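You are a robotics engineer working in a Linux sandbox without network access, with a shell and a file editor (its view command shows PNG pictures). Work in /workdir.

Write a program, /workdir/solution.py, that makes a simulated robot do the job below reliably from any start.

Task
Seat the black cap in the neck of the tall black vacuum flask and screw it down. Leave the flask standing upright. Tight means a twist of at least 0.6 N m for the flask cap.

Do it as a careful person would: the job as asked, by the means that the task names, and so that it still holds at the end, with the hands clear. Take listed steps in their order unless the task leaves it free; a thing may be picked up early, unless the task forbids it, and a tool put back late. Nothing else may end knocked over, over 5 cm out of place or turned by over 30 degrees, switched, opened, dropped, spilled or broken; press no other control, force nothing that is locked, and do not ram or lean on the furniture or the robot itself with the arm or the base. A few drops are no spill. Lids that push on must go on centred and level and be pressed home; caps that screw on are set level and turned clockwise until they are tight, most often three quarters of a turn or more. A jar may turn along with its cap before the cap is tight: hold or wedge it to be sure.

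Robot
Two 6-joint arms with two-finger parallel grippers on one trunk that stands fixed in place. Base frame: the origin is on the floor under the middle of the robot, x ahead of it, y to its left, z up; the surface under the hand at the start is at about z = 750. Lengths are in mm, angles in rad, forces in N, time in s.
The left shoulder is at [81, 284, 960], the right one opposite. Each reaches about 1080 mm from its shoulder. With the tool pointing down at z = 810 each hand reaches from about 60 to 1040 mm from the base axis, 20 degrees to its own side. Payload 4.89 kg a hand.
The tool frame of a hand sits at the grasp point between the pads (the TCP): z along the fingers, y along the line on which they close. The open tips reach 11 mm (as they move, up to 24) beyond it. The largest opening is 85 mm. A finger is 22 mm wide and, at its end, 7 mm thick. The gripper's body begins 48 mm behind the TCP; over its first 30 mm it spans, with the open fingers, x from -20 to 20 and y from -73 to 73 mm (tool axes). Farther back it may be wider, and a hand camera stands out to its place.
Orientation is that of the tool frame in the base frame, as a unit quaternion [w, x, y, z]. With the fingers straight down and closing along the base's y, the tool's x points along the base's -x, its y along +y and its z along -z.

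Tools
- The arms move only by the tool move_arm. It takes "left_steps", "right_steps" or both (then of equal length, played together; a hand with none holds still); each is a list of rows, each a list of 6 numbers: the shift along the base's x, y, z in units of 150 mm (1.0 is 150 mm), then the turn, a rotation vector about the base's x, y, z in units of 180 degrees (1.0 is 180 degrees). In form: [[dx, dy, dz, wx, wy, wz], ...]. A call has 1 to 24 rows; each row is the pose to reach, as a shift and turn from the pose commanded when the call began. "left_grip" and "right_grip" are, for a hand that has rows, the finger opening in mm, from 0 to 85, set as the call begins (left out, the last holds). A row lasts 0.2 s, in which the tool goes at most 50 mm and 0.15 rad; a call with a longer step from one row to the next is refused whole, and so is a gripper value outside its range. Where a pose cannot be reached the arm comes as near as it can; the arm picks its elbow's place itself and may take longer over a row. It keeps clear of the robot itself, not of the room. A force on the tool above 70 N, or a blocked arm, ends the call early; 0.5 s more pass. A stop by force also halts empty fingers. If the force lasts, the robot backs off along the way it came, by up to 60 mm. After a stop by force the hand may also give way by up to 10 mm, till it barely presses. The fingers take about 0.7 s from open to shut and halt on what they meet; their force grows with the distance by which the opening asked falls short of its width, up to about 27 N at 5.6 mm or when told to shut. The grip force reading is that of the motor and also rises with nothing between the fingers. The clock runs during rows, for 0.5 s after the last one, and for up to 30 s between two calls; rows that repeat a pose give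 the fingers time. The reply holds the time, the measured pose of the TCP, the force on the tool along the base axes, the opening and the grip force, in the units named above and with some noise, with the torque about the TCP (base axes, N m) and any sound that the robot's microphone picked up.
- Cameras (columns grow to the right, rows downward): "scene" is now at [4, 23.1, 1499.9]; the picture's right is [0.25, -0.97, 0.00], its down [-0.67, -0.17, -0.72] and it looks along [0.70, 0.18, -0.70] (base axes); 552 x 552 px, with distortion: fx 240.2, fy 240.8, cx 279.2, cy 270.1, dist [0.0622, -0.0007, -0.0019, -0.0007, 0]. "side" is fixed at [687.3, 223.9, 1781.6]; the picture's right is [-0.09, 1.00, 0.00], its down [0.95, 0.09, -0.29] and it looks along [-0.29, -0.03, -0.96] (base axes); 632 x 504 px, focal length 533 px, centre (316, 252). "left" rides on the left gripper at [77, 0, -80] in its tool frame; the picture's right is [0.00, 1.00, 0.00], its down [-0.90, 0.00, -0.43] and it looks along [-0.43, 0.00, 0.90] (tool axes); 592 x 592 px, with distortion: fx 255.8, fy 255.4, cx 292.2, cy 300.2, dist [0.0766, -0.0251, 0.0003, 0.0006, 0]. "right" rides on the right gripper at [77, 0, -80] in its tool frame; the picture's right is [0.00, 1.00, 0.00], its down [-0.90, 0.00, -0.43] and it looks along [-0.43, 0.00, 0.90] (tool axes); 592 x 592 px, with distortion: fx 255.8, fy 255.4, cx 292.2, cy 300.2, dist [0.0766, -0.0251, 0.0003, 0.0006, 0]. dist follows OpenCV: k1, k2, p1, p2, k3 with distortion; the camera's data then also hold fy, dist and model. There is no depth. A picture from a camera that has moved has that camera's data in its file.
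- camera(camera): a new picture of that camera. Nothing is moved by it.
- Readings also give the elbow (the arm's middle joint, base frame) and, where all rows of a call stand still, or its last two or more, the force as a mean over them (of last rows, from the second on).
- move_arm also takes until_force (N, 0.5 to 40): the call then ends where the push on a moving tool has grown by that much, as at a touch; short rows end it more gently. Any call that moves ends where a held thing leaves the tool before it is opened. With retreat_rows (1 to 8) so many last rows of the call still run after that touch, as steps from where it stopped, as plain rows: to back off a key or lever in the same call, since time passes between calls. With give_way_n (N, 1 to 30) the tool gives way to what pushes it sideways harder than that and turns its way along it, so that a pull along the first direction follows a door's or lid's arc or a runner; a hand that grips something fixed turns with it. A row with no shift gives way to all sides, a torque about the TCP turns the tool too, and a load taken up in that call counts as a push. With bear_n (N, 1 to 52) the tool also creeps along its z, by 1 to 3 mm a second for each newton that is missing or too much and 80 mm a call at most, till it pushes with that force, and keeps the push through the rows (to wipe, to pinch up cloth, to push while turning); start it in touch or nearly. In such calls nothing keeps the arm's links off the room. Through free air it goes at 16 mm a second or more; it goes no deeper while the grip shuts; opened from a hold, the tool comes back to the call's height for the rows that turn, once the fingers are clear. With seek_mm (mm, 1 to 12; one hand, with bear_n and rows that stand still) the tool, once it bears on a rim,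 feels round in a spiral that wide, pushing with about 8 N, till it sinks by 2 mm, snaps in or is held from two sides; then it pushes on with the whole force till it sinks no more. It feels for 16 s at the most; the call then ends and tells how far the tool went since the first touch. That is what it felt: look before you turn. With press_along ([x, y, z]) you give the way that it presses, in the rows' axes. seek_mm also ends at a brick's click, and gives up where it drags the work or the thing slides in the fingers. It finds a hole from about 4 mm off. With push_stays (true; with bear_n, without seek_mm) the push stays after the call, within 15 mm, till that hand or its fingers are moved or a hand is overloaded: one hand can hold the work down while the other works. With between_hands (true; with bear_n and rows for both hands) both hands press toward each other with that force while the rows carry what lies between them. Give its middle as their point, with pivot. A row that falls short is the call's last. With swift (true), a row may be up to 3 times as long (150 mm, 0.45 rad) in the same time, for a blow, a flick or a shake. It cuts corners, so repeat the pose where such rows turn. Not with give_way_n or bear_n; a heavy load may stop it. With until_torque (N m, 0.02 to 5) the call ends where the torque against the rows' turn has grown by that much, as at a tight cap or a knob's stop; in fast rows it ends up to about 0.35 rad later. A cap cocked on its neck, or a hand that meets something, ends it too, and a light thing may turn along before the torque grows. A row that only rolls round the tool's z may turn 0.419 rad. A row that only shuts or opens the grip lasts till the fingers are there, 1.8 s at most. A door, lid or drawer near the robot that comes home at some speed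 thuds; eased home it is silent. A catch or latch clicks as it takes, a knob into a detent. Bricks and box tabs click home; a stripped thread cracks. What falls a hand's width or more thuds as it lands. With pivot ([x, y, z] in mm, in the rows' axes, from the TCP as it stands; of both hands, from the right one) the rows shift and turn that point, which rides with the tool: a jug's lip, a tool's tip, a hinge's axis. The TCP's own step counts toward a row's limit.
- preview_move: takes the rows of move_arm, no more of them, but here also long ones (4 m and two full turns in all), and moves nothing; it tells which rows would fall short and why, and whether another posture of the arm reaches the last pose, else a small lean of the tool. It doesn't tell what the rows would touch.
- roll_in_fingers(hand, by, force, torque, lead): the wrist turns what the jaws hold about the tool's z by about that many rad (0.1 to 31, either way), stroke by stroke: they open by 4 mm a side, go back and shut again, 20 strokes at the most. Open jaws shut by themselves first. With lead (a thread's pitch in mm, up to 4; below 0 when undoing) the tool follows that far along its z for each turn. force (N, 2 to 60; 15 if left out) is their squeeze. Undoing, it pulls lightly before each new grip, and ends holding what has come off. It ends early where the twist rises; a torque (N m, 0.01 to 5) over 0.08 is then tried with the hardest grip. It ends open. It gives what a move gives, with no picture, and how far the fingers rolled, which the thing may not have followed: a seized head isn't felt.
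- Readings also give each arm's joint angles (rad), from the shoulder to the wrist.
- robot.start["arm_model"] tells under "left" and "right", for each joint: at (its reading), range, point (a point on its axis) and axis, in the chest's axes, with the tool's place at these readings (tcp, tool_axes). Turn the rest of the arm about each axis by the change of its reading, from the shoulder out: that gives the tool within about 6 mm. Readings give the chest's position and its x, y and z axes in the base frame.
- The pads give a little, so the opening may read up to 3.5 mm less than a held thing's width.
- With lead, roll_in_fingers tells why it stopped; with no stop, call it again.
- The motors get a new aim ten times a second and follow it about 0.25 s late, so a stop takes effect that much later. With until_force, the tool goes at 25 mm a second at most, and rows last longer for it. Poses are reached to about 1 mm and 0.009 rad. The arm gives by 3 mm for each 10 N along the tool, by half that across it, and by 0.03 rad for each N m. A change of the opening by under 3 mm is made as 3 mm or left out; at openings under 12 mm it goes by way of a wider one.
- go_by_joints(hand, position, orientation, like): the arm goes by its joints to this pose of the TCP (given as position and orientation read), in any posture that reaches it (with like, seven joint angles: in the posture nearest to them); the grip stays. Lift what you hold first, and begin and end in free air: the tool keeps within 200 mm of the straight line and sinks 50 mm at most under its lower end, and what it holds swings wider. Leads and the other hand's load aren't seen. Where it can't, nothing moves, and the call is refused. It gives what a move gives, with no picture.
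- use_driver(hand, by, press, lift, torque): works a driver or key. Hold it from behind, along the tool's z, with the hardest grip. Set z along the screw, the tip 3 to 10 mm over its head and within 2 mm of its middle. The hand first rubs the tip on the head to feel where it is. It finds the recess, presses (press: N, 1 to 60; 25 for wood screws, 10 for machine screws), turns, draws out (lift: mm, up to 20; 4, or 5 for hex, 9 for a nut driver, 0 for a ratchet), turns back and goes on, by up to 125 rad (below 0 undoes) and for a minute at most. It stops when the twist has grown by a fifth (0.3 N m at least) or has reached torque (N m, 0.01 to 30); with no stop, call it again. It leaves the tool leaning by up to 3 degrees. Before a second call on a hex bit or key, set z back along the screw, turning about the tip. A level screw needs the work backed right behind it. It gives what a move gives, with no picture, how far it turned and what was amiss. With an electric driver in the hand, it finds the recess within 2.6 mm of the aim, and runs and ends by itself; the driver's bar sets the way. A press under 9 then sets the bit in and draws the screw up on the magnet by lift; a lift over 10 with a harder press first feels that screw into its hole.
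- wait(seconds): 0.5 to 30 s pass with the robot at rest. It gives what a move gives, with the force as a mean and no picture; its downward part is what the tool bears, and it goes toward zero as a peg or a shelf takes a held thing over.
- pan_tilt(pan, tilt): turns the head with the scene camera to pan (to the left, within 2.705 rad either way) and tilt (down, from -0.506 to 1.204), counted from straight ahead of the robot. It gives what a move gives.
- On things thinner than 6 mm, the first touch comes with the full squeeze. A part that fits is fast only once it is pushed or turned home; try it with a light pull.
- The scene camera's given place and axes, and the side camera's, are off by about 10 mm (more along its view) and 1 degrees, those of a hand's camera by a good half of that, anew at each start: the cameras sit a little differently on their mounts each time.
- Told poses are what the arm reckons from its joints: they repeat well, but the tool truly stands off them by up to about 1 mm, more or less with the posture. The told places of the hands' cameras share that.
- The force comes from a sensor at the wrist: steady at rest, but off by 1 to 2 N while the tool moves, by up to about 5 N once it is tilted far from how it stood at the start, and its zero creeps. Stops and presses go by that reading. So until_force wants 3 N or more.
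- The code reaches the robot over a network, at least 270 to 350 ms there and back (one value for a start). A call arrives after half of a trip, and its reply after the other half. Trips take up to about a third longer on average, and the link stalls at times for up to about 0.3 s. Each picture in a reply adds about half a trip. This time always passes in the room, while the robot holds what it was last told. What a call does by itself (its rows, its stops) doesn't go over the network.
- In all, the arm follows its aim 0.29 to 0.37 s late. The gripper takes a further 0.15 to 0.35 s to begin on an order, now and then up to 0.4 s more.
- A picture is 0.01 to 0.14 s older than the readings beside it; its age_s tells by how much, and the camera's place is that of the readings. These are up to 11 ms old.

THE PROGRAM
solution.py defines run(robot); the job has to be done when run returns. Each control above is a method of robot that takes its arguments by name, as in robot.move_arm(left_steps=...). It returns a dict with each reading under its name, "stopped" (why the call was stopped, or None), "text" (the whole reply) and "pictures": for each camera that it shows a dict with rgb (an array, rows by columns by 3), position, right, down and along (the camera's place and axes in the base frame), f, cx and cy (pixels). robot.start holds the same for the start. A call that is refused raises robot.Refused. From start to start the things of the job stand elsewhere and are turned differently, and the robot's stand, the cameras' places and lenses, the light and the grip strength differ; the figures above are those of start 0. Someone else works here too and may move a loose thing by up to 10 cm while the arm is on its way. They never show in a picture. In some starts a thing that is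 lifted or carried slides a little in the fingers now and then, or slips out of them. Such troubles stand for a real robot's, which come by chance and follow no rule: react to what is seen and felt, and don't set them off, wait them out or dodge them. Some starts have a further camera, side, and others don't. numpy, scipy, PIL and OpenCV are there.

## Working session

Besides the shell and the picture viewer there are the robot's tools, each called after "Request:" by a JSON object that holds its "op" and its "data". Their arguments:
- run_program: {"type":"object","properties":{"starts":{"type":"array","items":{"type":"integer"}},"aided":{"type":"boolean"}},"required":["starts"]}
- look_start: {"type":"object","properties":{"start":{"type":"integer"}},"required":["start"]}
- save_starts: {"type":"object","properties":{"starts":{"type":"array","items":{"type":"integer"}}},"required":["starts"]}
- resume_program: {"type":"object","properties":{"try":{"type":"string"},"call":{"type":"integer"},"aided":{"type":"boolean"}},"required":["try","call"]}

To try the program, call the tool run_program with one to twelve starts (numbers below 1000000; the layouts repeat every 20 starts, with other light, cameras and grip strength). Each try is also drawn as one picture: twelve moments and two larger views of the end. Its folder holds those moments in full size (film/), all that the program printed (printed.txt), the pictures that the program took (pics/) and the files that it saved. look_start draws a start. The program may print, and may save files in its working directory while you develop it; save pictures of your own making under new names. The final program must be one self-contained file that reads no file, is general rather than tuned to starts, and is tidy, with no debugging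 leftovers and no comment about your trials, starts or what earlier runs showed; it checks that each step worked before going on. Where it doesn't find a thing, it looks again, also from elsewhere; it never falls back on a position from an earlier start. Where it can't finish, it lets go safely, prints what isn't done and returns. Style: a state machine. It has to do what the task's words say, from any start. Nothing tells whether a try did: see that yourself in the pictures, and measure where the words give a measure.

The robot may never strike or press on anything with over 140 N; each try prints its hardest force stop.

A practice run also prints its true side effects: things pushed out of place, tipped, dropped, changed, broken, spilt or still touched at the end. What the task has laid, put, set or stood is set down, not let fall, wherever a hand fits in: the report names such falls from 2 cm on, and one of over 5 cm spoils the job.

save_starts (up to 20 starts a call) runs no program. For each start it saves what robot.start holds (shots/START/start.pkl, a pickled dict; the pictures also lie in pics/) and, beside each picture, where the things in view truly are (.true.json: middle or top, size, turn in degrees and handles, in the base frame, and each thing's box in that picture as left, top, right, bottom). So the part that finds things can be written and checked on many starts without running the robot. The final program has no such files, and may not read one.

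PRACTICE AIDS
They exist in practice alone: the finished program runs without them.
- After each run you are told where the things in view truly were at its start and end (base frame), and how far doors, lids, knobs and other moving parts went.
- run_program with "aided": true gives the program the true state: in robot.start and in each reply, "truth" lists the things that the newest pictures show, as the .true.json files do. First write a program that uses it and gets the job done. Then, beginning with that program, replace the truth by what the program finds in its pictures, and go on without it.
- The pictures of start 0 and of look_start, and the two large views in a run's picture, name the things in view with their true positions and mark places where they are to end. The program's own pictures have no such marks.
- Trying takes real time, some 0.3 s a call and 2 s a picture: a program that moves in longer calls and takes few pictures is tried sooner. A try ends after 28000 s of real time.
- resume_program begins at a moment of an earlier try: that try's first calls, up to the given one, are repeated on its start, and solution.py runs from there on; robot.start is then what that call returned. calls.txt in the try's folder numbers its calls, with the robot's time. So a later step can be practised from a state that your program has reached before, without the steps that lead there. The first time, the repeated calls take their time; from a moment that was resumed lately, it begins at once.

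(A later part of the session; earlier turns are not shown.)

```bash
cd /workdir && ls && wc -l src/*.py && cat build.sh && cat src/00_head.py src/10_arm.py
```

```text
build.sh
dev
pics
runs
shots
solution.py
src
start0
  168 src/00_head.py
  115 src/10_arm.py
  234 src/20_plan.py
  278 src/30_vision.py
  142 src/40_hand.py
  432 src/50_job.py
 1369 total
#!/bin/sh
# build.sh [dev files...]
cd /workdir; cat src/*.py "$@" > solution.py; python3 -c "import ast;ast.parse(open('/workdir/solution.py').read())"; wc -l solution.py
"""Screw the black cap onto the vacuum flask.

One hand fetches the cap, lowers it over the neck and turns it; the other hand
holds the flask down by its shoulder meanwhile. Lengths are in mm, angles in
rad, forces in N and twists in N m; places are in the base frame.
"""
from collections import Counter, namedtuple
from enum import IntEnum
from itertools import product, takewhile

import cv2
import numpy as np
from numpy.linalg import norm
from scipy.ndimage import gaussian_filter, map_coordinates, maximum_filter
from scipy.optimize import least_squares
from scipy.spatial.distance import cdist
from scipy.spatial.transform import Rotation

DESK_Z = 750.0
UP = np.array([0.0, 0.0, 1.0])
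CHANCE = np.random.default_rng(0)

# The two parts as outlines of revolution: (radius, height above their foot).
FLASK_OUTLINE = np.array([(44, 0), (44, 229), (40.7, 251), (31, 265), (26, 269), (26, 295)], float)
CAP_OUTLINE = np.array([(31.2, 0), (31.2, 23.5), (26.6, 31.8), (11, 45.3)])
CAP_RESTS = np.radians([0, 90, 139, 180])       # upright, on its side, on its dome, upside down
TIPPING = np.radians(44)                        # from a smaller tilt the cap falls upright
FLASK_HEIGHT = 295.0
MOUTH_RADIUS = 21.6
CAP_WIDTH = 62.0
CAP_MIDDLE = 23.0
RIM_Z = DESK_Z + FLASK_HEIGHT
SEAT_DEPTH = 17.5       # the cap sinks this far over the neck before the thread bears
THREAD_LEAD = 4.0

GRIP_HEIGHT = 26.0      # TCP above the held cap's lower edge
SKIRT_HEIGHT = 18.0     # the same along the axis of a cap that has tipped over
HOLD_ENTRY_Z = RIM_Z - 29.0     # the holding pads pass beside the flask's shoulder here
HOLD_Z = RIM_Z - 41.0           # and close on it here
LIFT = FLASK_HEIGHT + 50.0      # the cap is raised this far before it is carried
LOW_LIFT = 80.0                 # or this far before it is only stood up
TRAVEL_Z = DESK_Z + GRIP_HEIGHT + LIFT
SWINGS = np.radians(np.arange(-150, 151, 10))           # of the wrist, for taking the cap
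LEANS = np.radians([35, 18, -6, -23, -41, -62, -66])    # of the fingers, for standing it up
MOUTH_VIEW = (50, 0, 75)        # in the tool frame: seen from near, past the held cap
CAMERA_AT = (77, 0, -80)        # in the tool frame
OPEN = 85.0
TIGHT = 0.8             # the twist aimed at; the task asks for 0.6
TIGHT_ENOUGH = 0.7      # where the flask turns in the holding fingers before that
MAX_VISITS = 40         # of any one state
MAX_BUMPS = 2           # moves ended by a blocked arm or the robot's force limit
MAX_SWEEPS = 3          # in a row, without finding both parts

FLASK_AREA = (740, -50), 460    # the middle and half the side of the square that is searched
CAP_AREA = (830, 30), 528       # wider, as the cap can roll
LOOKOUTS = [(520, -150, 0.0), (520, 150, 0.0), (640, -250, 0.6), (640, 200, -0.6),
            (380, -250, 0.0), (380, 150, 0.0)]      # x, y and heading of a hand that searches
# Views of the mouth, each a turn of the wrist and the mouth's place in the tool frame:
# to find it, to measure how a hand's camera sits, and to check the finished job.
SPOT_VIEWS = [(0, (70, 0, 190)), (0.8, (100, 0, 150))]
MOUNT_VIEWS = [(0, (70, 0, 170)), (0, (60, 70, 120)), (0, (60, -70, 120)), (1.2, MOUTH_VIEW),
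               (-1.2, MOUTH_VIEW), (0, (120, 0, 90)), (0, (-10, 0, 80)), (0, MOUTH_VIEW)]
CHECK_VIEWS = [(0, (130, 0, 150)), (0, (90, 70, 190)), (0, (90, -70, 190))]

Pose = namedtuple("Pose", "p R")


class Cap(namedtuple("Cap", "x y tilt azimuth", defaults=(0.0, 0.0))):
    """The cap on the desk: the place under its middle, how far and whither its top is tipped."""

    @property
    def place(self):
        return np.array([self.x, self.y, DESK_Z])

    @property
    def axis(self):
        return turn(self.azimuth * UP) @ [np.sin(self.tilt), 0.0, np.cos(self.tilt)]

    @property
    def foot(self):
        """The middle of the edge round its opening."""
        height = max(CAP_OUTLINE @ [abs(np.sin(self.tilt)), -np.cos(self.tilt)])
        return at_height(self.place - CAP_MIDDLE * self.axis, DESK_Z + height)

    @property
    def level(self):
        return self.tilt in (0.0, np.pi)


class Progress(IntEnum):
    """How far the cap has got."""
    LOOSE, AT_NECK, SEATED, TIGHT, CHECKED = range(5)


class Trouble(Exception):
    """A step did not work; the text tells what was seen or felt."""


class NoWay(Trouble):
    """A move could not be planned, so nothing has moved."""


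# ---------------------------------------------------------------- geometry

def unit(vectors):
    return vectors / np.maximum(norm(vectors, axis=-1, keepdims=True), 1e-12)


def spokes(axis, count):
    """Unit vectors all round an axis, or round each of many."""
    first = unit(np.cross(axis, [0.31, 0.95, 0.02]))[..., None, :]
    angles = np.linspace(0, 2 * np.pi, count, endpoint=False)[:, None]
    return np.cos(angles) * first + np.sin(angles) * np.cross(axis[..., None, :], first)


def turn(rotvec):
    return Rotation.from_rotvec(rotvec).as_matrix()


def rotvec_between(R0, R1):
    return Rotation.from_matrix(R1 @ R0.T).as_rotvec()


def tool_axes(yaw, lean=0.0):
    """Fingers down, then tipped by lean toward the heading yaw, closing level."""
    return turn(yaw * UP) @ turn([0, -lean, 0]) @ np.diag([-1.0, 1.0, -1.0])


def wrap(angle, near):
    return near + (angle - near + np.pi) % (2 * np.pi) - np.pi


def at_height(place, z):
    return np.array([place[0], place[1], z], float)


def grid(centre, span, step):
    """Places on the level of a centre, within span of it along x and y."""
    offsets = np.arange(-span, span + step / 2, step)
    return centre + np.array(list(product(offsets, offsets, [0.0])))


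def shifted(pose, by):
    return Pose(pose.p + by, pose.R)


def line(start, goal, step, angle_step=0.13):
    """The poses of a straight move, the start left out."""
    shift, spin = goal.p - start.p, rotvec_between(start.R, goal.R)
    count = max(1, int(np.ceil(max(norm(shift) / step, norm(spin) / angle_step))))
    return [Pose(start.p + shift * k, turn(spin * k) @ start.R)
            for k in np.arange(1, count + 1) / count]


def capsule(a, b, radius, count):
    """A row of balls (x, y, z, radius) from a to b."""
    k = np.linspace(0, 1, count)[:, None]
    return np.column_stack([a + k * (b - a), np.full(count, float(radius))])


def gap(balls, others):
    return (cdist(balls[:, :3], others[:, :3]) - balls[:, 3:] - others[:, 3]).min()


def flask_balls(place, margin=0.0):
    rim = [(*at_height(place, RIM_Z - 10) + 15 * turn(k * np.pi / 3 * UP)[0], 16) for k in range(6)]
    body = capsule(at_height(place, DESK_Z), at_height(place, RIM_Z - 58), 45, 12)
    return np.vstack([body, rim]) + [0, 0, 0, margin]


class ArmModel:
    """Closed-form kinematics and a ball model of one arm, sized from arm_model."""

    def __init__(self, name, model, chest):
        points, axes = np.array(model["point"]) + chest, np.array(model["axis"])
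        across = axes[1]
        self.side = 1 if name == "left" else -1
        self.base = points[0]
        self.upper = norm(np.cross(points[3] - points[0], across))
        self.fore = norm(np.cross(points[4] - points[3], across))
        self.offset = abs((points[5] - points[0]) @ across)
        self.wrist = abs((points[6] - points[5]) @ axes[5])
        self.tool = abs((np.array(model["tcp"]) + chest - points[5]) @ axes[6])
        self.low, self.high = np.delete(np.array(model["range"]), 2, axis=0).T
        self.low = np.maximum(self.low + 0.08, [-1.0, -0.5, 0.3, -9, 0.4, -2.85])
        self.high = np.minimum(self.high - 0.08, [1.7, 9, 9, 9, 2.45, 2.85])

    def joints(self, pose, strict=True):
        """Joint angles for a pose; None if it is out of comfortable reach."""
        x, z = pose.R[:, 0], pose.R[:, 2]
        d = pose.p - self.tool * z - self.base
        reach = max(np.hypot(d[0], d[1]), self.offset)
        heading = np.arctan2(d[1], d[0]) + self.side * np.arcsin(self.offset / reach)
        out = np.array([np.cos(heading), np.sin(heading), 0.0])
        bend = np.arccos(np.clip(self.side * (z[0] * out[1] - z[1] * out[0]), -1, 1))
        pitch = np.arctan2(-z @ out, -z[2])
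        w = np.cos(pitch) * out - np.sin(pitch) * UP
        r, h = d @ out - self.wrist * np.cos(pitch), d[2] + self.wrist * np.sin(pitch)
        cosine = (r * r + h * h - self.upper ** 2 - self.fore ** 2) / (2 * self.upper * self.fore)
        elbow = np.arccos(np.clip(cosine, -1, 1))
        lift = np.arctan2(r, h) - np.arctan2(self.fore * np.sin(elbow),
                                             self.upper + self.fore * np.cos(elbow))
        roll = -self.side * np.arctan2(w @ pose.R[:, 1], -w @ x)
        q = np.array([-self.side * heading, lift, elbow, lift + elbow - pitch, bend, roll])
        return None if strict and (np.any(q < self.low) or np.any(q > self.high)) else q

    def frames(self, q):
        """The inward direction, the elbow, the first wrist joint, the wrist's middle, the pose."""
        heading, pitch = -self.side * q[0], q[1] + q[2] - q[3]
        out = np.array([np.cos(heading), np.sin(heading), 0.0])
        inward = self.side * np.array([out[1], -out[0], 0.0])
        elbow = self.base + self.upper * (np.sin(q[1]) * out + np.cos(q[1]) * UP)
        knuckle = elbow + self.fore * (np.sin(q[1] + q[2]) * out + np.cos(q[1] + q[2]) * UP)
        w = np.cos(pitch) * out - np.sin(pitch) * UP
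        middle = knuckle + self.offset * inward + self.wrist * w
        z = np.cos(q[4]) * inward - np.sin(q[4]) * (np.cos(pitch) * UP + np.sin(pitch) * out)
        x = -np.cos(q[5]) * w + self.side * np.sin(q[5]) * np.cross(z, w)
        R = np.column_stack([x, np.cross(z, x), z])
        return inward, elbow, knuckle, middle, Pose(middle + self.tool * z, R)

    def pose(self, q):
        return self.frames(q)[-1]

    def parts(self, q):
        """Balls round the long links, round the wrist and round the hand with its camera."""
        inward, elbow, knuckle, middle, (p, R) = self.frames(q)
        x, y, z = R.T
        inner = self.offset * inward
        links = [capsule(self.base - 150 * UP, self.base, 62, 3),
                 capsule(self.base + inner, elbow + inner, 58, 8),
                 capsule(elbow + inner, elbow, 60, 3),
                 capsule(elbow + 7 * inward, knuckle + 7 * inward, 40, 12)]
        wrist = [capsule(knuckle - 13 * inward, knuckle + inner, 42, 6),
                 capsule(knuckle + inner, middle, 42, 4),
                 capsule(middle - 20 * z, middle + 40 * z, 42, 3)]
        hand = [capsule(middle + 70 * z, p - 110 * z, 41, 4),
                capsule(p - 72 * z - 50 * y, p - 72 * z + 50 * y, 24, 5),
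                capsule(p + 45 * x - 115 * z, p + 82 * x - 92 * z, 30, 2),
                capsule(p - 40 * z + 55 * y, p + 2 * z + 46 * y, 13, 3),
                capsule(p - 40 * z - 55 * y, p + 2 * z - 46 * y, 13, 3)]
        return np.vstack(links), np.vstack(wrist), np.vstack(hand)

    def balls(self, q, fingers=True):
        return np.vstack(self.parts(q))[:None if fingers else -6]


class Room(namedtuple("Room", "far left right obstacles")):
    """What an arm has to keep clear of: some balls, the desk, and whatever may
    stand behind or beside the stretch of desk on which the two parts were seen."""

    def widened(self, place, behind=110, left=310, right=110):
        """The room, given that there is so much space round a place."""
        return Room(max(self.far, place[0] + behind), max(self.left, place[1] + left),
                    min(self.right, place[1] - right), self.obstacles)

    def plus(self, *balls):
        return self._replace(obstacles=np.vstack([self.obstacles, *balls]))

    def clearance(self, model, q):
        links, wrist, hand = model.parts(q)
        balls = np.vstack([links[3:], wrist, hand])
        x, y, z, r = balls.T
        behind = np.maximum(self.far - x, z - (DESK_Z + 330))
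        beside = np.maximum.reduce([self.left - y, z - (DESK_Z + 490), 230 - x])
        walls = np.minimum.reduce([y - self.right, 620 - y, x + 180])
        above = np.where(r > 15, z - DESK_Z, np.inf)
        fixed = (np.minimum.reduce([behind, beside, walls, above]) - r).min()
        itself = min(3 * (gap(hand, links) - 23), gap(wrist, links[:11]) + 15)
        return min(fixed, itself, gap(balls, self.obstacles))

    def least_clearance(self, model, poses):
        """The least clearance over some poses; below zero if one is blocked or out of reach."""
        least = np.inf
        for pose in poses:
            q = model.joints(pose)
            least = -np.inf if q is None else min(least, self.clearance(model, q))
            if least < 0:
                break
        return least


MAST = capsule(np.array([-30.0, 0.0, 850.0]), np.array([-30.0, 0.0, 1520.0]), 35, 16)
OPEN_AIR = Room(250, 425, -600, MAST)       # high over the desk, whatever stands on it
```

```bash
cd /workdir && cat src/20_plan.py src/30_vision.py
```

```text
# ---------------------------------------------------------------- planning

Roles = namedtuple("Roles", "turner holder lean taking")
Stance = namedtuple("Stance", "heading seat_yaw first_yaw last_yaw")


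def bearing(model, place):
    """The heading of a tool that points down at a place, its wrist roll centred."""
    return -model.side * model.joints(Pose(at_height(place, RIM_Z), tool_axes(0)), False)[0]


def grip_point(cap):
    point = cap.foot + (SKIRT_HEIGHT if cap.tilt else GRIP_HEIGHT) * cap.axis
    return at_height(point, max(point[2], DESK_Z + GRIP_HEIGHT))


def way_up(pose):
    return [shifted(pose, rise * UP) for rise in np.linspace(0, LIFT, 7)]


def neck_pose(flask, yaw, lean, rise=0.0):
    """The pose that holds the cap's lower edge so far above the flask's rim."""
    return Pose(at_height(flask, RIM_Z + GRIP_HEIGHT + rise), tool_axes(yaw, lean))


def hold_pose(flask, heading, back=0.0, z=HOLD_ENTRY_Z):
    R = tool_axes(heading, np.pi / 2)
    return Pose(at_height(flask, z) - back * R[:, 2], R)


def way_in(flask, heading):
    """The holder's poses: clear of the flask, down beside its shoulder, and round the shoulder."""
    return [hold_pose(flask, heading, back, HOLD_ENTRY_Z + rise)
            for back, rise in ((160, 110), (90, 0), (0, 0))]


def mouth_view(flask, R, seen_at=MOUTH_VIEW):
    """The pose with axes R that has the flask's mouth at a given place in the tool frame."""
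    return Pose(at_height(flask, RIM_Z) - R @ np.array(seen_at, float), R)


def plan_grasp(model, room, cap, lean, yaws=None):
    """The best of some poses from which the fingers close across the cap's skirt; its clearance."""
    ahead = bearing(model, cap.place)
    options = []
    for yaw in ahead + SWINGS if yaws is None else yaws:
        pose = Pose(grip_point(cap), tool_axes(yaw, lean))
        free = room.least_clearance(model, way_up(pose))
        options.append((min(free, 45) - 3 * abs(wrap(yaw, ahead) - ahead), pose, free))
    return max(options, key=lambda option: option[0])[1:]


def plan_putting(model, room, spots, lean, next_swing):
    """A pose of this lean in which the cap is set down on one of the spots, or None.

    With a next_swing, the hand must be able to take it up again there, turned by that much.
    """
    for spot in spots:
        cap = Cap(*spot[:2])
        yaws = [yaw for yaw in bearing(model, spot) + SWINGS if next_swing is None
                or plan_grasp(model, room, cap, LEANS[0], [yaw + next_swing])[1] > 15]
        pose, free = plan_grasp(model, room, cap, lean, yaws) if yaws else (None, 0)
        if free > 20:
            return pose
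    return None


def plan_transfer(hands, room, cap, home, flask):
    """A hand and its poses to take the cap and to set it down near its first place; or None.

    The cap is put so that it falls upright. Where the wrist cannot tip it that far, it is
    laid on its dome, from where the next transfer can.
    """
    spots = [home + (x, y, 0) for x, y in product((-70, 0, 80), range(-240, 161, 80))]
    spots = sorted((spot for spot in spots if norm((spot - flask)[:2]) > 150),
                   key=lambda spot: norm(spot - home) + 100 * CHANCE.random())
    room, options = room.plus(flask_balls(flask)), []
    for hand, lean, (way, swing) in product(hands, LEANS[:5], ((-1, 0.0), (1, np.pi))):
        yaws = None if cap.level else [cap.azimuth + np.pi - swing]
        taking, free = plan_grasp(hand.model, room, cap, lean, yaws)
        for last_lean in LEANS if free > 5 else []:
            tilt = abs(way * cap.tilt - (last_lean - lean))
            effort = tilt if tilt < TIPPING else 1.5 + 0.1 * way + 3 * abs(tilt - CAP_RESTS[2])
            effort += 0.2 * (abs(lean) + abs(last_lean) + (hand.mount is None)) - min(free, 30) / 100
            options.append((effort, hand, taking, last_lean, None if tilt < TIPPING else swing))
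    for _, hand, taking, last_lean, swing in sorted(options, key=lambda option: option[0])[:24]:
        putting = plan_putting(hand.model, room, spots, last_lean, swing)
        if putting:
            return hand, taking, putting
    return None


def longest_run(numbers):
    runs = np.split(np.array(numbers, int), np.flatnonzero(np.diff(numbers) > 1) + 1)
    return max(runs, key=len)


def plan_stance(turner, holder, room, flask, lean):
    """Where the holder stands and through which yaws the turner can work, or None."""
    yaws = bearing(turner, flask) + np.radians(np.arange(120, -121, -10))
    turning, looking = {}, set()
    for k, yaw in enumerate(yaws):
        poses = [neck_pose(flask, yaw, lean, rise) for rise in (-SEAT_DEPTH - 5, 30)]
        if room.least_clearance(turner, poses) > 15:
            turning[k] = turner.balls(turner.joints(poses[0]), fingers=False)
            if room.least_clearance(turner, [mouth_view(flask, poses[0].R)]) > 15:
                looking.add(k)
    best, best_score = None, -np.inf
    for heading in bearing(holder, flask) + np.radians(np.arange(-110, 111, 10)):
        poses = way_in(flask, heading) + [hold_pose(flask, heading, z=HOLD_ENTRY_Z - 25)]
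        free = room.least_clearance(holder, poses)
        if free < 15:
            continue
        joints = [holder.joints(pose) for pose in poses]
        holding = np.vstack([holder.balls(q, fingers=False) for q in joints])
        arc = longest_run([k for k, balls in turning.items() if gap(balls, holding) > 25])
        seats = [k for k in arc if k in looking]
        arm = np.vstack(holder.parts(joints[-2])[:2])
        if len(arc) >= 5 and seats and gap(arm, flask_balls(flask)) > 25:
            score = min(free, 50) + 4 * min(len(arc), 19) + 20 * np.sin(joints[-2][4])
            if score > best_score:
                best, best_score = Stance(heading, *yaws[[seats[0], arc[0], arc[-1]]]), score
    return best


def plan_roles(hands, room, cap, flask):
    """Which hand turns the upright cap, how it leans to reach and how it grasps; or None."""
    for lean in np.radians([0, 14, 26, 36]):
        options = []
        for turner, holder in (hands, hands[::-1]):
            taking, free = plan_grasp(turner.model, room.plus(flask_balls(flask)), cap, lean)
            stance = free > 8 and plan_stance(turner.model, holder.model, room, flask, lean)
            if stance:
                reach = max(norm((place - turner.model.base)[:2]) for place in (cap.place, flask))
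                arc = min(stance.first_yaw - stance.last_yaw, 2.0)
                score = min(free, 35) + 30 * arc - 0.1 * reach + 20 * (turner.mount is not None)
                options.append((score, Roles(turner, holder, lean, taking)))
        if options:
            return max(options, key=lambda option: option[0])[1]
    return None


def plan_views(model, room, flask, wishes):
    """Reachable poses for views of the mouth, each wished as a turn and a place in the tool frame."""
    room, ahead = room.plus(flask_balls(flask)), bearing(model, flask)
    views = []
    for swing, seen_at in wishes:
        for lean, share in product(np.radians([0, 12, 24, 36]), (1.0, 0.7)):
            pose = mouth_view(flask, tool_axes(ahead, lean) @ turn(-swing * share * UP), seen_at)
            if pose.p[2] > RIM_Z + 45 and room.least_clearance(model, [pose]) > 20:
                views.append(pose)
                break
    return views


def plan_lookouts(model, room, flask, place):
    """Up to three poses high above the desk that show a place on it from different sides."""
    column, options = flask_balls(flask), []
    spots = grid(at_height(place, TRAVEL_Z), 360, 90)
    for spot in spots[spots[:, 0] > 300]:
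        for lean in np.radians([0, 20, 35]):
            pose = Pose(spot, tool_axes(bearing(model, spot), lean))
            camera = spot + pose.R @ CAMERA_AT
            ray = unit(place - camera) @ pose.R
            if (ray[2] > 0.85 and ray[0] < 0.2 and gap(capsule(camera, place, 30, 25), column) > 0
                    and room.plus(column).least_clearance(model, [pose]) > 25):
                options.append(pose)
                break
    chosen = sorted(options, key=lambda pose: norm(pose.p - place))[:1]
    while options and len(chosen) < 3:
        chosen.append(max(options, key=lambda pose: min(norm(pose.p - other.p) for other in chosen)
                          - norm(pose.p - place)))
    return chosen[::-1]


def joint_path(model, waypoints):
    """Joint angles along straight legs in joint space, close enough together for rows."""
    path = []
    for a, b in zip(waypoints, waypoints[1:]):
        probes = [model.pose(a + (b - a) * k / 8) for k in range(9)]
        stride = max(max(norm(n.p - m.p) / 42, norm(rotvec_between(m.R, n.R)) / 0.125)
                     for m, n in zip(probes, probes[1:]))
        count = int(np.ceil(max(8 * stride, abs(b - a).max() / 0.2, 1)))
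        path += [a + (b - a) * k / count for k in range(1, count + 1)]
    return path


def plan_route(model, room, start, goal):
    """A clear path between two postures, by way of others if need be; or None."""
    ends = [(q, room.clearance(model, q) - 3) for q in (start, goal)]
    floor = min(model.pose(start).p[2], model.pose(goal).p[2]) - 12

    def fits(q):
        need = min(30, *(free + 20 * norm(q - end) for end, free in ends))
        return model.pose(q).p[2] > floor and room.clearance(model, q) >= need

    def grow(tree, target):
        """Extend the nearest branch toward a posture as far as it fits; gives that branch."""
        branch = min(tree, key=lambda branch: norm(branch[-1] - target))
        steps = list(takewhile(fits, joint_path(model, [branch[-1], target])))
        tree += [branch + [q] for q in steps[::-3]]
        return branch + steps[-1:]

    def straighten(waypoints):
        for k in range(len(waypoints) - 1, 1, -1):
            if all(map(fits, joint_path(model, [waypoints[0], waypoints[k]]))):
                return waypoints[:1] + straighten(waypoints[k:])
        return waypoints[:1] + straighten(waypoints[1:]) if waypoints else []

    trees, via = ([[start]], [[goal]]), goal
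    for k, spread in enumerate(np.linspace(0.1, 0.6, 1500)):
        first = grow(trees[k % 2], via)
        second = grow(trees[1 - k % 2], first[-1])
        if np.allclose(first[-1], second[-1]):
            waypoints = first + second[-2::-1]
            return joint_path(model, straighten(waypoints[::-1] if k % 2 else waypoints))
        via = start + (goal - start) * CHANCE.random(6) + spread * CHANCE.normal(size=6)
        via = np.clip(via, model.low, model.high)
    return None


def plan_parking(model, room, start, sweep):
    """A path to the nearest posture that is clear of the other arm's sweep, or None."""
    spots = product(range(300, 560, 60), range(120, 480, 70), range(1200, 1560, 80))
    postures = [model.joints(Pose(np.array([x, model.side * y, z], float), tool_axes(0)))
                for x, y, z in spots]
    for q in sorted((q for q in postures if q is not None), key=lambda q: norm(q - start)):
        if gap(model.balls(q), sweep) > 70 and room.clearance(model, q) > 40:
            path = plan_route(model, room, start, q)
            if path:
                return path
    return None


# ---------------------------------------------------------------- seeing

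def camera_pose(picture):
    axes = np.column_stack([picture[axis] for axis in ("right", "down", "along")])
    return Pose(np.array(picture["position"], float), axes)


class View:
    """A picture's brightness with its camera's geometry."""

    def __init__(self, picture, mount=None):
        self.told = camera_pose(picture)
        self.focus = np.array([picture["f"], picture.get("fy", picture["f"])])
        self.middle = np.array([picture["cx"], picture["cy"]])
        self.distortion = picture.get("dist", np.zeros(5))
        self.shade = np.sqrt(cv2.GaussianBlur(np.float32(picture["rgb"]), (0, 0), 0.7).max(axis=2) + 4)
        self.screened = np.zeros(self.shade.shape, np.uint8)
        self.remount(np.zeros(6) if mount is None else mount)

    def remount(self, mount):
        """Correct the told place by a shift (mm) and a turn (mrad) in the camera's axes."""
        self.place = self.told.p + self.told.R @ mount[:3]
        self.axes = self.told.R @ turn(mount[3:] / 1000)

    def project(self, points):
        local = (points - self.place) @ self.axes
        depth = np.maximum(local[..., 2], 1.0)
        x, y = np.clip(local[..., 0] / depth, -1.6, 1.6), np.clip(local[..., 1] / depth, -1.6, 1.6)
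        k1, k2, p1, p2, k3 = self.distortion
        r2 = np.minimum(x * x + y * y, 2.6)
        gain = 1 + r2 * (k1 + r2 * (k2 + r2 * k3))
        return self.middle + self.focus * np.stack(
            [x * gain + 2 * p1 * x * y + p2 * (r2 + 2 * x * x),
             y * gain + p1 * (r2 + 2 * y * y) + 2 * p2 * x * y], axis=-1)

    def sample(self, pixels):
        """The shade at some pixels; nan beyond the picture."""
        return map_coordinates(self.shade, [pixels[..., 1], pixels[..., 0]], order=1, cval=np.nan)

    def shade_at(self, points):
        return self.sample(self.project(points))

    def screen(self, balls):
        """Note what these balls hide."""
        for *centre, radius in balls:
            ray = centre - self.place
            if ray @ self.axes[:, 2] > 0 and norm(ray) > 1.5 * radius:
                rim = self.project(centre + radius * spokes(unit(ray), 12))
                cv2.fillConvexPoly(self.screened, np.int32(np.round(rim)), 1)

    def hides(self, points):
        pixels = self.project(points)
        return map_coordinates(self.screened, [pixels[..., 1], pixels[..., 0]], order=0, cval=1) > 0


def find_edges(view, points, outward, reach):
    """Near each point of an outline, the pixel where the shade changes most, lighter outside first.

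    Gives these pixels, the outline's normals in the picture and how clear each edge is.
    """
    pixels = view.project(points)
    normals = unit(view.project(points + 0.1 * outward) - pixels)
    steps = np.arange(-reach - 1, reach + 1.01, 0.25)
    shades = view.sample(pixels[:, None] + steps[:, None] * normals[:, None])
    rise, steps = np.nan_to_num(shades[:, 8:] - shades[:, :-8]), steps[4:-4]
    rise = np.maximum(rise, -0.5 * rise)
    peak = np.argmax(np.sqrt(rise) * np.exp(-0.5 * (steps / reach) ** 2), axis=1)
    height = rise[np.arange(len(peak)), peak]
    near_peak = abs(steps - steps[peak, None]) <= 1.5
    weights = np.maximum(rise - 0.7 * height[:, None], 0) * near_peak + 1e-9
    offsets = weights @ steps / weights.sum(axis=1)
    return pixels + offsets[:, None] * normals, normals, np.clip(height / 1.5, 0, 1)


def fit_outline(views, outline, guess, reaches=(3, 2, 2), firmness=0.01):
    """Adjust the numbers of outline(numbers, view) till it lies on the edges in the views.

    Gives the numbers and, for each view, the share of the outline that found its edge.
    """
    def misses(numbers):
        return [np.sum((view.project(outline(numbers, view)[0]) - pixels) * normals, axis=1)
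                for view, (pixels, normals, _) in zip(views, edges)]

    def residuals(numbers):
        weighted = [clear * miss for miss, (_, _, clear) in zip(misses(numbers), edges)]
        return np.concatenate(weighted + [firmness * (numbers - guess)])

    numbers = guess = np.array(guess, float)
    for reach in reaches:
        edges = [find_edges(view, *outline(numbers, view), reach) for view in views]
        numbers = least_squares(residuals, numbers, loss="cauchy", f_scale=reach / 5, max_nfev=15).x
    return numbers, np.array([np.mean((abs(miss) < 1) & (clear > 0.3))
                              for miss, (_, _, clear) in zip(misses(numbers), edges)])


def contrast(view, inner, outer):
    """How much lighter the outer points are than their inner partners, from -1 to 1; nan if unseen."""
    return np.tanh(np.log(view.shade_at(outer) / view.shade_at(inner)) / 0.25)


def flask_signs(view, places):
    """For each place on the desk, part by part, whether a dark column of the flask's size shows."""
    heights = np.array([50, 95, 140, 185, 230, 280.0])
    radii = np.interp(heights, *FLASK_OUTLINE.T[::-1])[:, None]
    across = unit(np.cross(places - view.place, UP))[:, None]
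    away = np.cross(UP, across)
    spine = places[:, None] + heights[:, None] * UP
    sides = np.minimum(*[contrast(view, spine + (radii - 12) * side, spine + (radii + 12) * side)
                         for side in (across, -across)])
    ends = spine[:, [0, -1]]
    beyond = ends + np.array([[-50], [25]]) * UP + np.array([[-62], [48]]) * away
    signs = np.hstack([sides, contrast(view, ends, beyond)])
    overhead = norm((places - view.place)[:, :2], axis=1, keepdims=True) < 130
    return np.where(overhead | view.hides(np.hstack([spine, ends])), np.nan, signs)


def cap_signs(view, places):
    """For each place on the desk, ray by ray, whether a dark blob of the cap's size shows."""
    centres = (places + CAP_MIDDLE * UP)[:, None]
    outward = spokes(unit(centres[:, 0] - view.place), 12)
    rays = contrast(view, centres + 20 * outward, centres + 40 * outward)
    return np.where(view.hides(centres), np.nan, np.minimum(rays[:, :6], rays[:, 6:]))


def search(views, signs, centre, span):
    """The places on the desk that the views together speak for most, best first, with their scores."""
    places = grid(at_height(centre, DESK_Z), span, 8.0)
    side = int(np.sqrt(len(places)))
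    total, seen = np.zeros((side, side)), np.full((side, side), 0.4)
    for view in views:
        evidence = signs(view, places).reshape(side, side, -1)
        share = gaussian_filter(np.isfinite(evidence).mean(axis=2), 1.5)
        ranked = np.sort(np.nan_to_num(evidence), axis=2)
        likeness = ranked @ np.linspace(2, 0, ranked.shape[2]) / ranked.shape[2]
        total += np.minimum(share, gaussian_filter(maximum_filter(likeness, 5), 1.5))
        seen += share
    scores = total / seen
    peaks = np.flatnonzero(scores == maximum_filter(scores, 15))
    return sorted(((scores.flat[k], places[k]) for k in peaks), key=lambda peak: -peak[0])


def mouth_outline(place):
    outward = spokes(UP, 72)
    return at_height(place, RIM_Z) + MOUTH_RADIUS * outward, outward


def find_mouth(view, near, span):
    """The middle of the flask's black mouth within span of a guess, or None."""
    def rays(centres, margin):
        outward = spokes(UP, 24)
        return np.nan_to_num(contrast(view, centres + (MOUTH_RADIUS - margin) * outward,
                                      centres + (MOUTH_RADIUS + margin) * outward))

    place = at_height(near, RIM_Z)
    for span, margin in ((span, 3.0), (4, 1.0)):
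        places = grid(place, span, 0.7 * margin)
        place = places[np.argmax(rays(places[:, None], margin).mean(axis=1))]
    place = at_height(fit_outline([view], lambda trial, _: mouth_outline(trial), place[:2])[0], RIM_Z)
    return place if np.mean(rays(place, 3.0) > 0.5) > 0.75 else None


def fit_mount(views, mouths):
    """How a hand camera truly sits and where the mouth is, from views of it; None if they disagree."""
    def outline(numbers, view):
        view.remount(numbers[:6])
        return mouth_outline(numbers[6:])

    def misses(numbers):
        return np.concatenate([view.project(outline(numbers, view)[0].mean(axis=0)) - pixel
                               for view, pixel in zip(views, pixels)] + [numbers[:6] / 30])

    pixels = [view.project(mouth) for view, mouth in zip(views, mouths)]
    guess = least_squares(misses, np.append(np.zeros(6), np.mean(mouths, axis=0)[:2])).x
    numbers, shares = fit_outline(views, outline, guess, firmness=0.1)
    return (numbers[:6], at_height(numbers[6:], RIM_Z)) if shares.min() > 0.55 else None


def cap_outline(foot, axis, view):
    """Evenly spaced points on the cap's outline as a view sees it, with the outward directions."""
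    sight = unit(foot + CAP_MIDDLE * axis - view.place)
    outward = spokes(sight, 144)
    for _ in range(3):
        along = outward @ axis
        across = outward - np.outer(along, axis)
        reaches = np.column_stack([norm(across, axis=1), along]) @ CAP_OUTLINE.T
        radii, heights = CAP_OUTLINE[np.argmax(reaches, axis=1)].T
        corners = foot + radii[:, None] * unit(across) + np.outer(heights, axis)
        rays = unit(corners - view.place)
        outward = unit(outward - np.sum(outward * rays, axis=1, keepdims=True) * rays)
    corners = np.vstack([corners, corners[:1]])
    way = np.append(0, np.cumsum(norm(np.cross(np.diff(corners, axis=0), rays), axis=1)))
    even = np.linspace(0, way[-1], 72, endpoint=False)
    points = np.column_stack([np.interp(even, way, part) for part in corners.T])
    tangents = np.roll(points, -1, axis=0) - np.roll(points, 1, axis=0)
    return points, unit(np.cross(tangents, points - view.place))


def sharpness(view, points, outward, width):
    """How clear an edge lies under each of some outlines, from 0 to 1."""
    rise = view.shade_at(points + width * outward) - view.shade_at(points - width * outward)
    return np.nan_to_num(np.tanh(np.maximum(rise, -0.5 * rise) / 1.5)).mean(axis=-1)


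def find_held_cap(view, pose):
    """The middle of the lower edge of the upright cap between the fingers, or None."""
    def outline(foot, view):
        points, outward = cap_outline(foot, UP, view)
        return points[free], outward[free]

    foot, sideways = pose.p - GRIP_HEIGHT * UP, pose.R[:, 1]
    free = abs(cap_outline(foot, UP, view)[1] @ sideways) < 0.85
    shifts = np.outer(np.arange(-10, 10.1, 0.7), np.cross(UP, sideways))
    trials = []
    for rise, side in product(np.arange(-22, 9), (-1, 0, 1)):
        middle = foot + rise * UP + side * sideways
        points, outward = outline(middle, view)
        scores = sharpness(view, points + shifts[:, None], outward, 0.8)
        trials.append((scores.max(), middle + shifts[np.argmax(scores)]))
    foot, (share,) = fit_outline([view], outline, max(trials, key=lambda trial: trial[0])[1])
    return foot if share > 0.45 else None


def slide_cap(views, cap, span, width):
    """The cap shifted by up to span to where its outline is clearest; how clear that is."""
    shifts = grid(np.zeros(3), span, 0.8 * width)
    outlines = [cap_outline(cap.foot, cap.axis, view) for view in views]
    scores = np.mean([sharpness(view, points + shifts[:, None], outward, width)
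                      for view, (points, outward) in zip(views, outlines)], axis=0)
    return scores.max(), Cap(*(cap.place + shifts[np.argmax(scores)])[:2], *cap[2:])


def fit_cap(views, cap, free):
    """The cap with some of its numbers adjusted to the edges in the views; how clear its outline is."""
    def outline(numbers, view):
        trial = cap._replace(**dict(zip(free, numbers)))
        return cap_outline(trial.foot, trial.axis, view)

    numbers, _ = fit_outline(views, outline, [getattr(cap, name) for name in free], reaches=(2.5, 1.5))
    return (np.mean([sharpness(view, *outline(numbers, view), 1.2) for view in views]),
            cap._replace(**dict(zip(free, numbers))))


def follow_cap(view, cap):
    """The cap as a nearer view shows it, or None if it has been moved or turned over.

    A faint outline, as against something dark, only confirms the place known before.
    """
    seen = slide_cap([view], slide_cap([view], cap, 18, 3.0)[1], 3, 1.2)[1]
    clearness, seen = fit_cap([view], seen, ("x", "y") if cap.level else ("x", "y", "azimuth"))
    if clearness > 0.5:
        return seen
    return cap if clearness > 0.25 and norm(seen.place - cap.place) < 7 else None


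def find_cap(views, near):
    """The cap near a place on the desk, at rest in any way or else leaning on something; or None."""
    near = max(slide_cap(views, Cap(*near[:2], tilt), 40, 4.0) for tilt in (0.0, np.pi))[1]
    fits = []
    for tilt in (*CAP_RESTS, np.radians(35)):
        cap = near._replace(tilt=tilt)
        azimuths = [0.0] if cap.level else np.arange(12) * np.pi / 6
        cap = max(slide_cap(views, cap._replace(azimuth=way), 12, 2.0) for way in azimuths)[1]
        free = ("x", "y") if cap.level else ("x", "y", "azimuth") if tilt in CAP_RESTS else Cap._fields
        clearness, cap = fit_cap(views, cap, free)
        fits.append((clearness - 0.03 * (len(free) - 2) ** 2, cap))
    clearness, cap = max(fits)
    signs = [cap_signs(view, cap.place[None]) for view in views]
    return cap if clearness > 0.5 and np.nanmean(signs) > 0.2 else None


def shows_capped_flask(view, flask):
    """Whether the flask is seen standing at its place, with the cap hiding its mouth."""
    points, outward = cap_outline(flask - (SEAT_DEPTH + THREAD_LEAD) * UP, UP, view)
    from_above = sharpness(view, points + grid(np.zeros(3), 8, 1)[:, None], outward, 1.2).max() > 0.42
    from_the_side = search([view], flask_signs, flask, 16)[0][0] > 0.15
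    return (from_above or from_the_side) and find_mouth(view, flask, 10) is None
```

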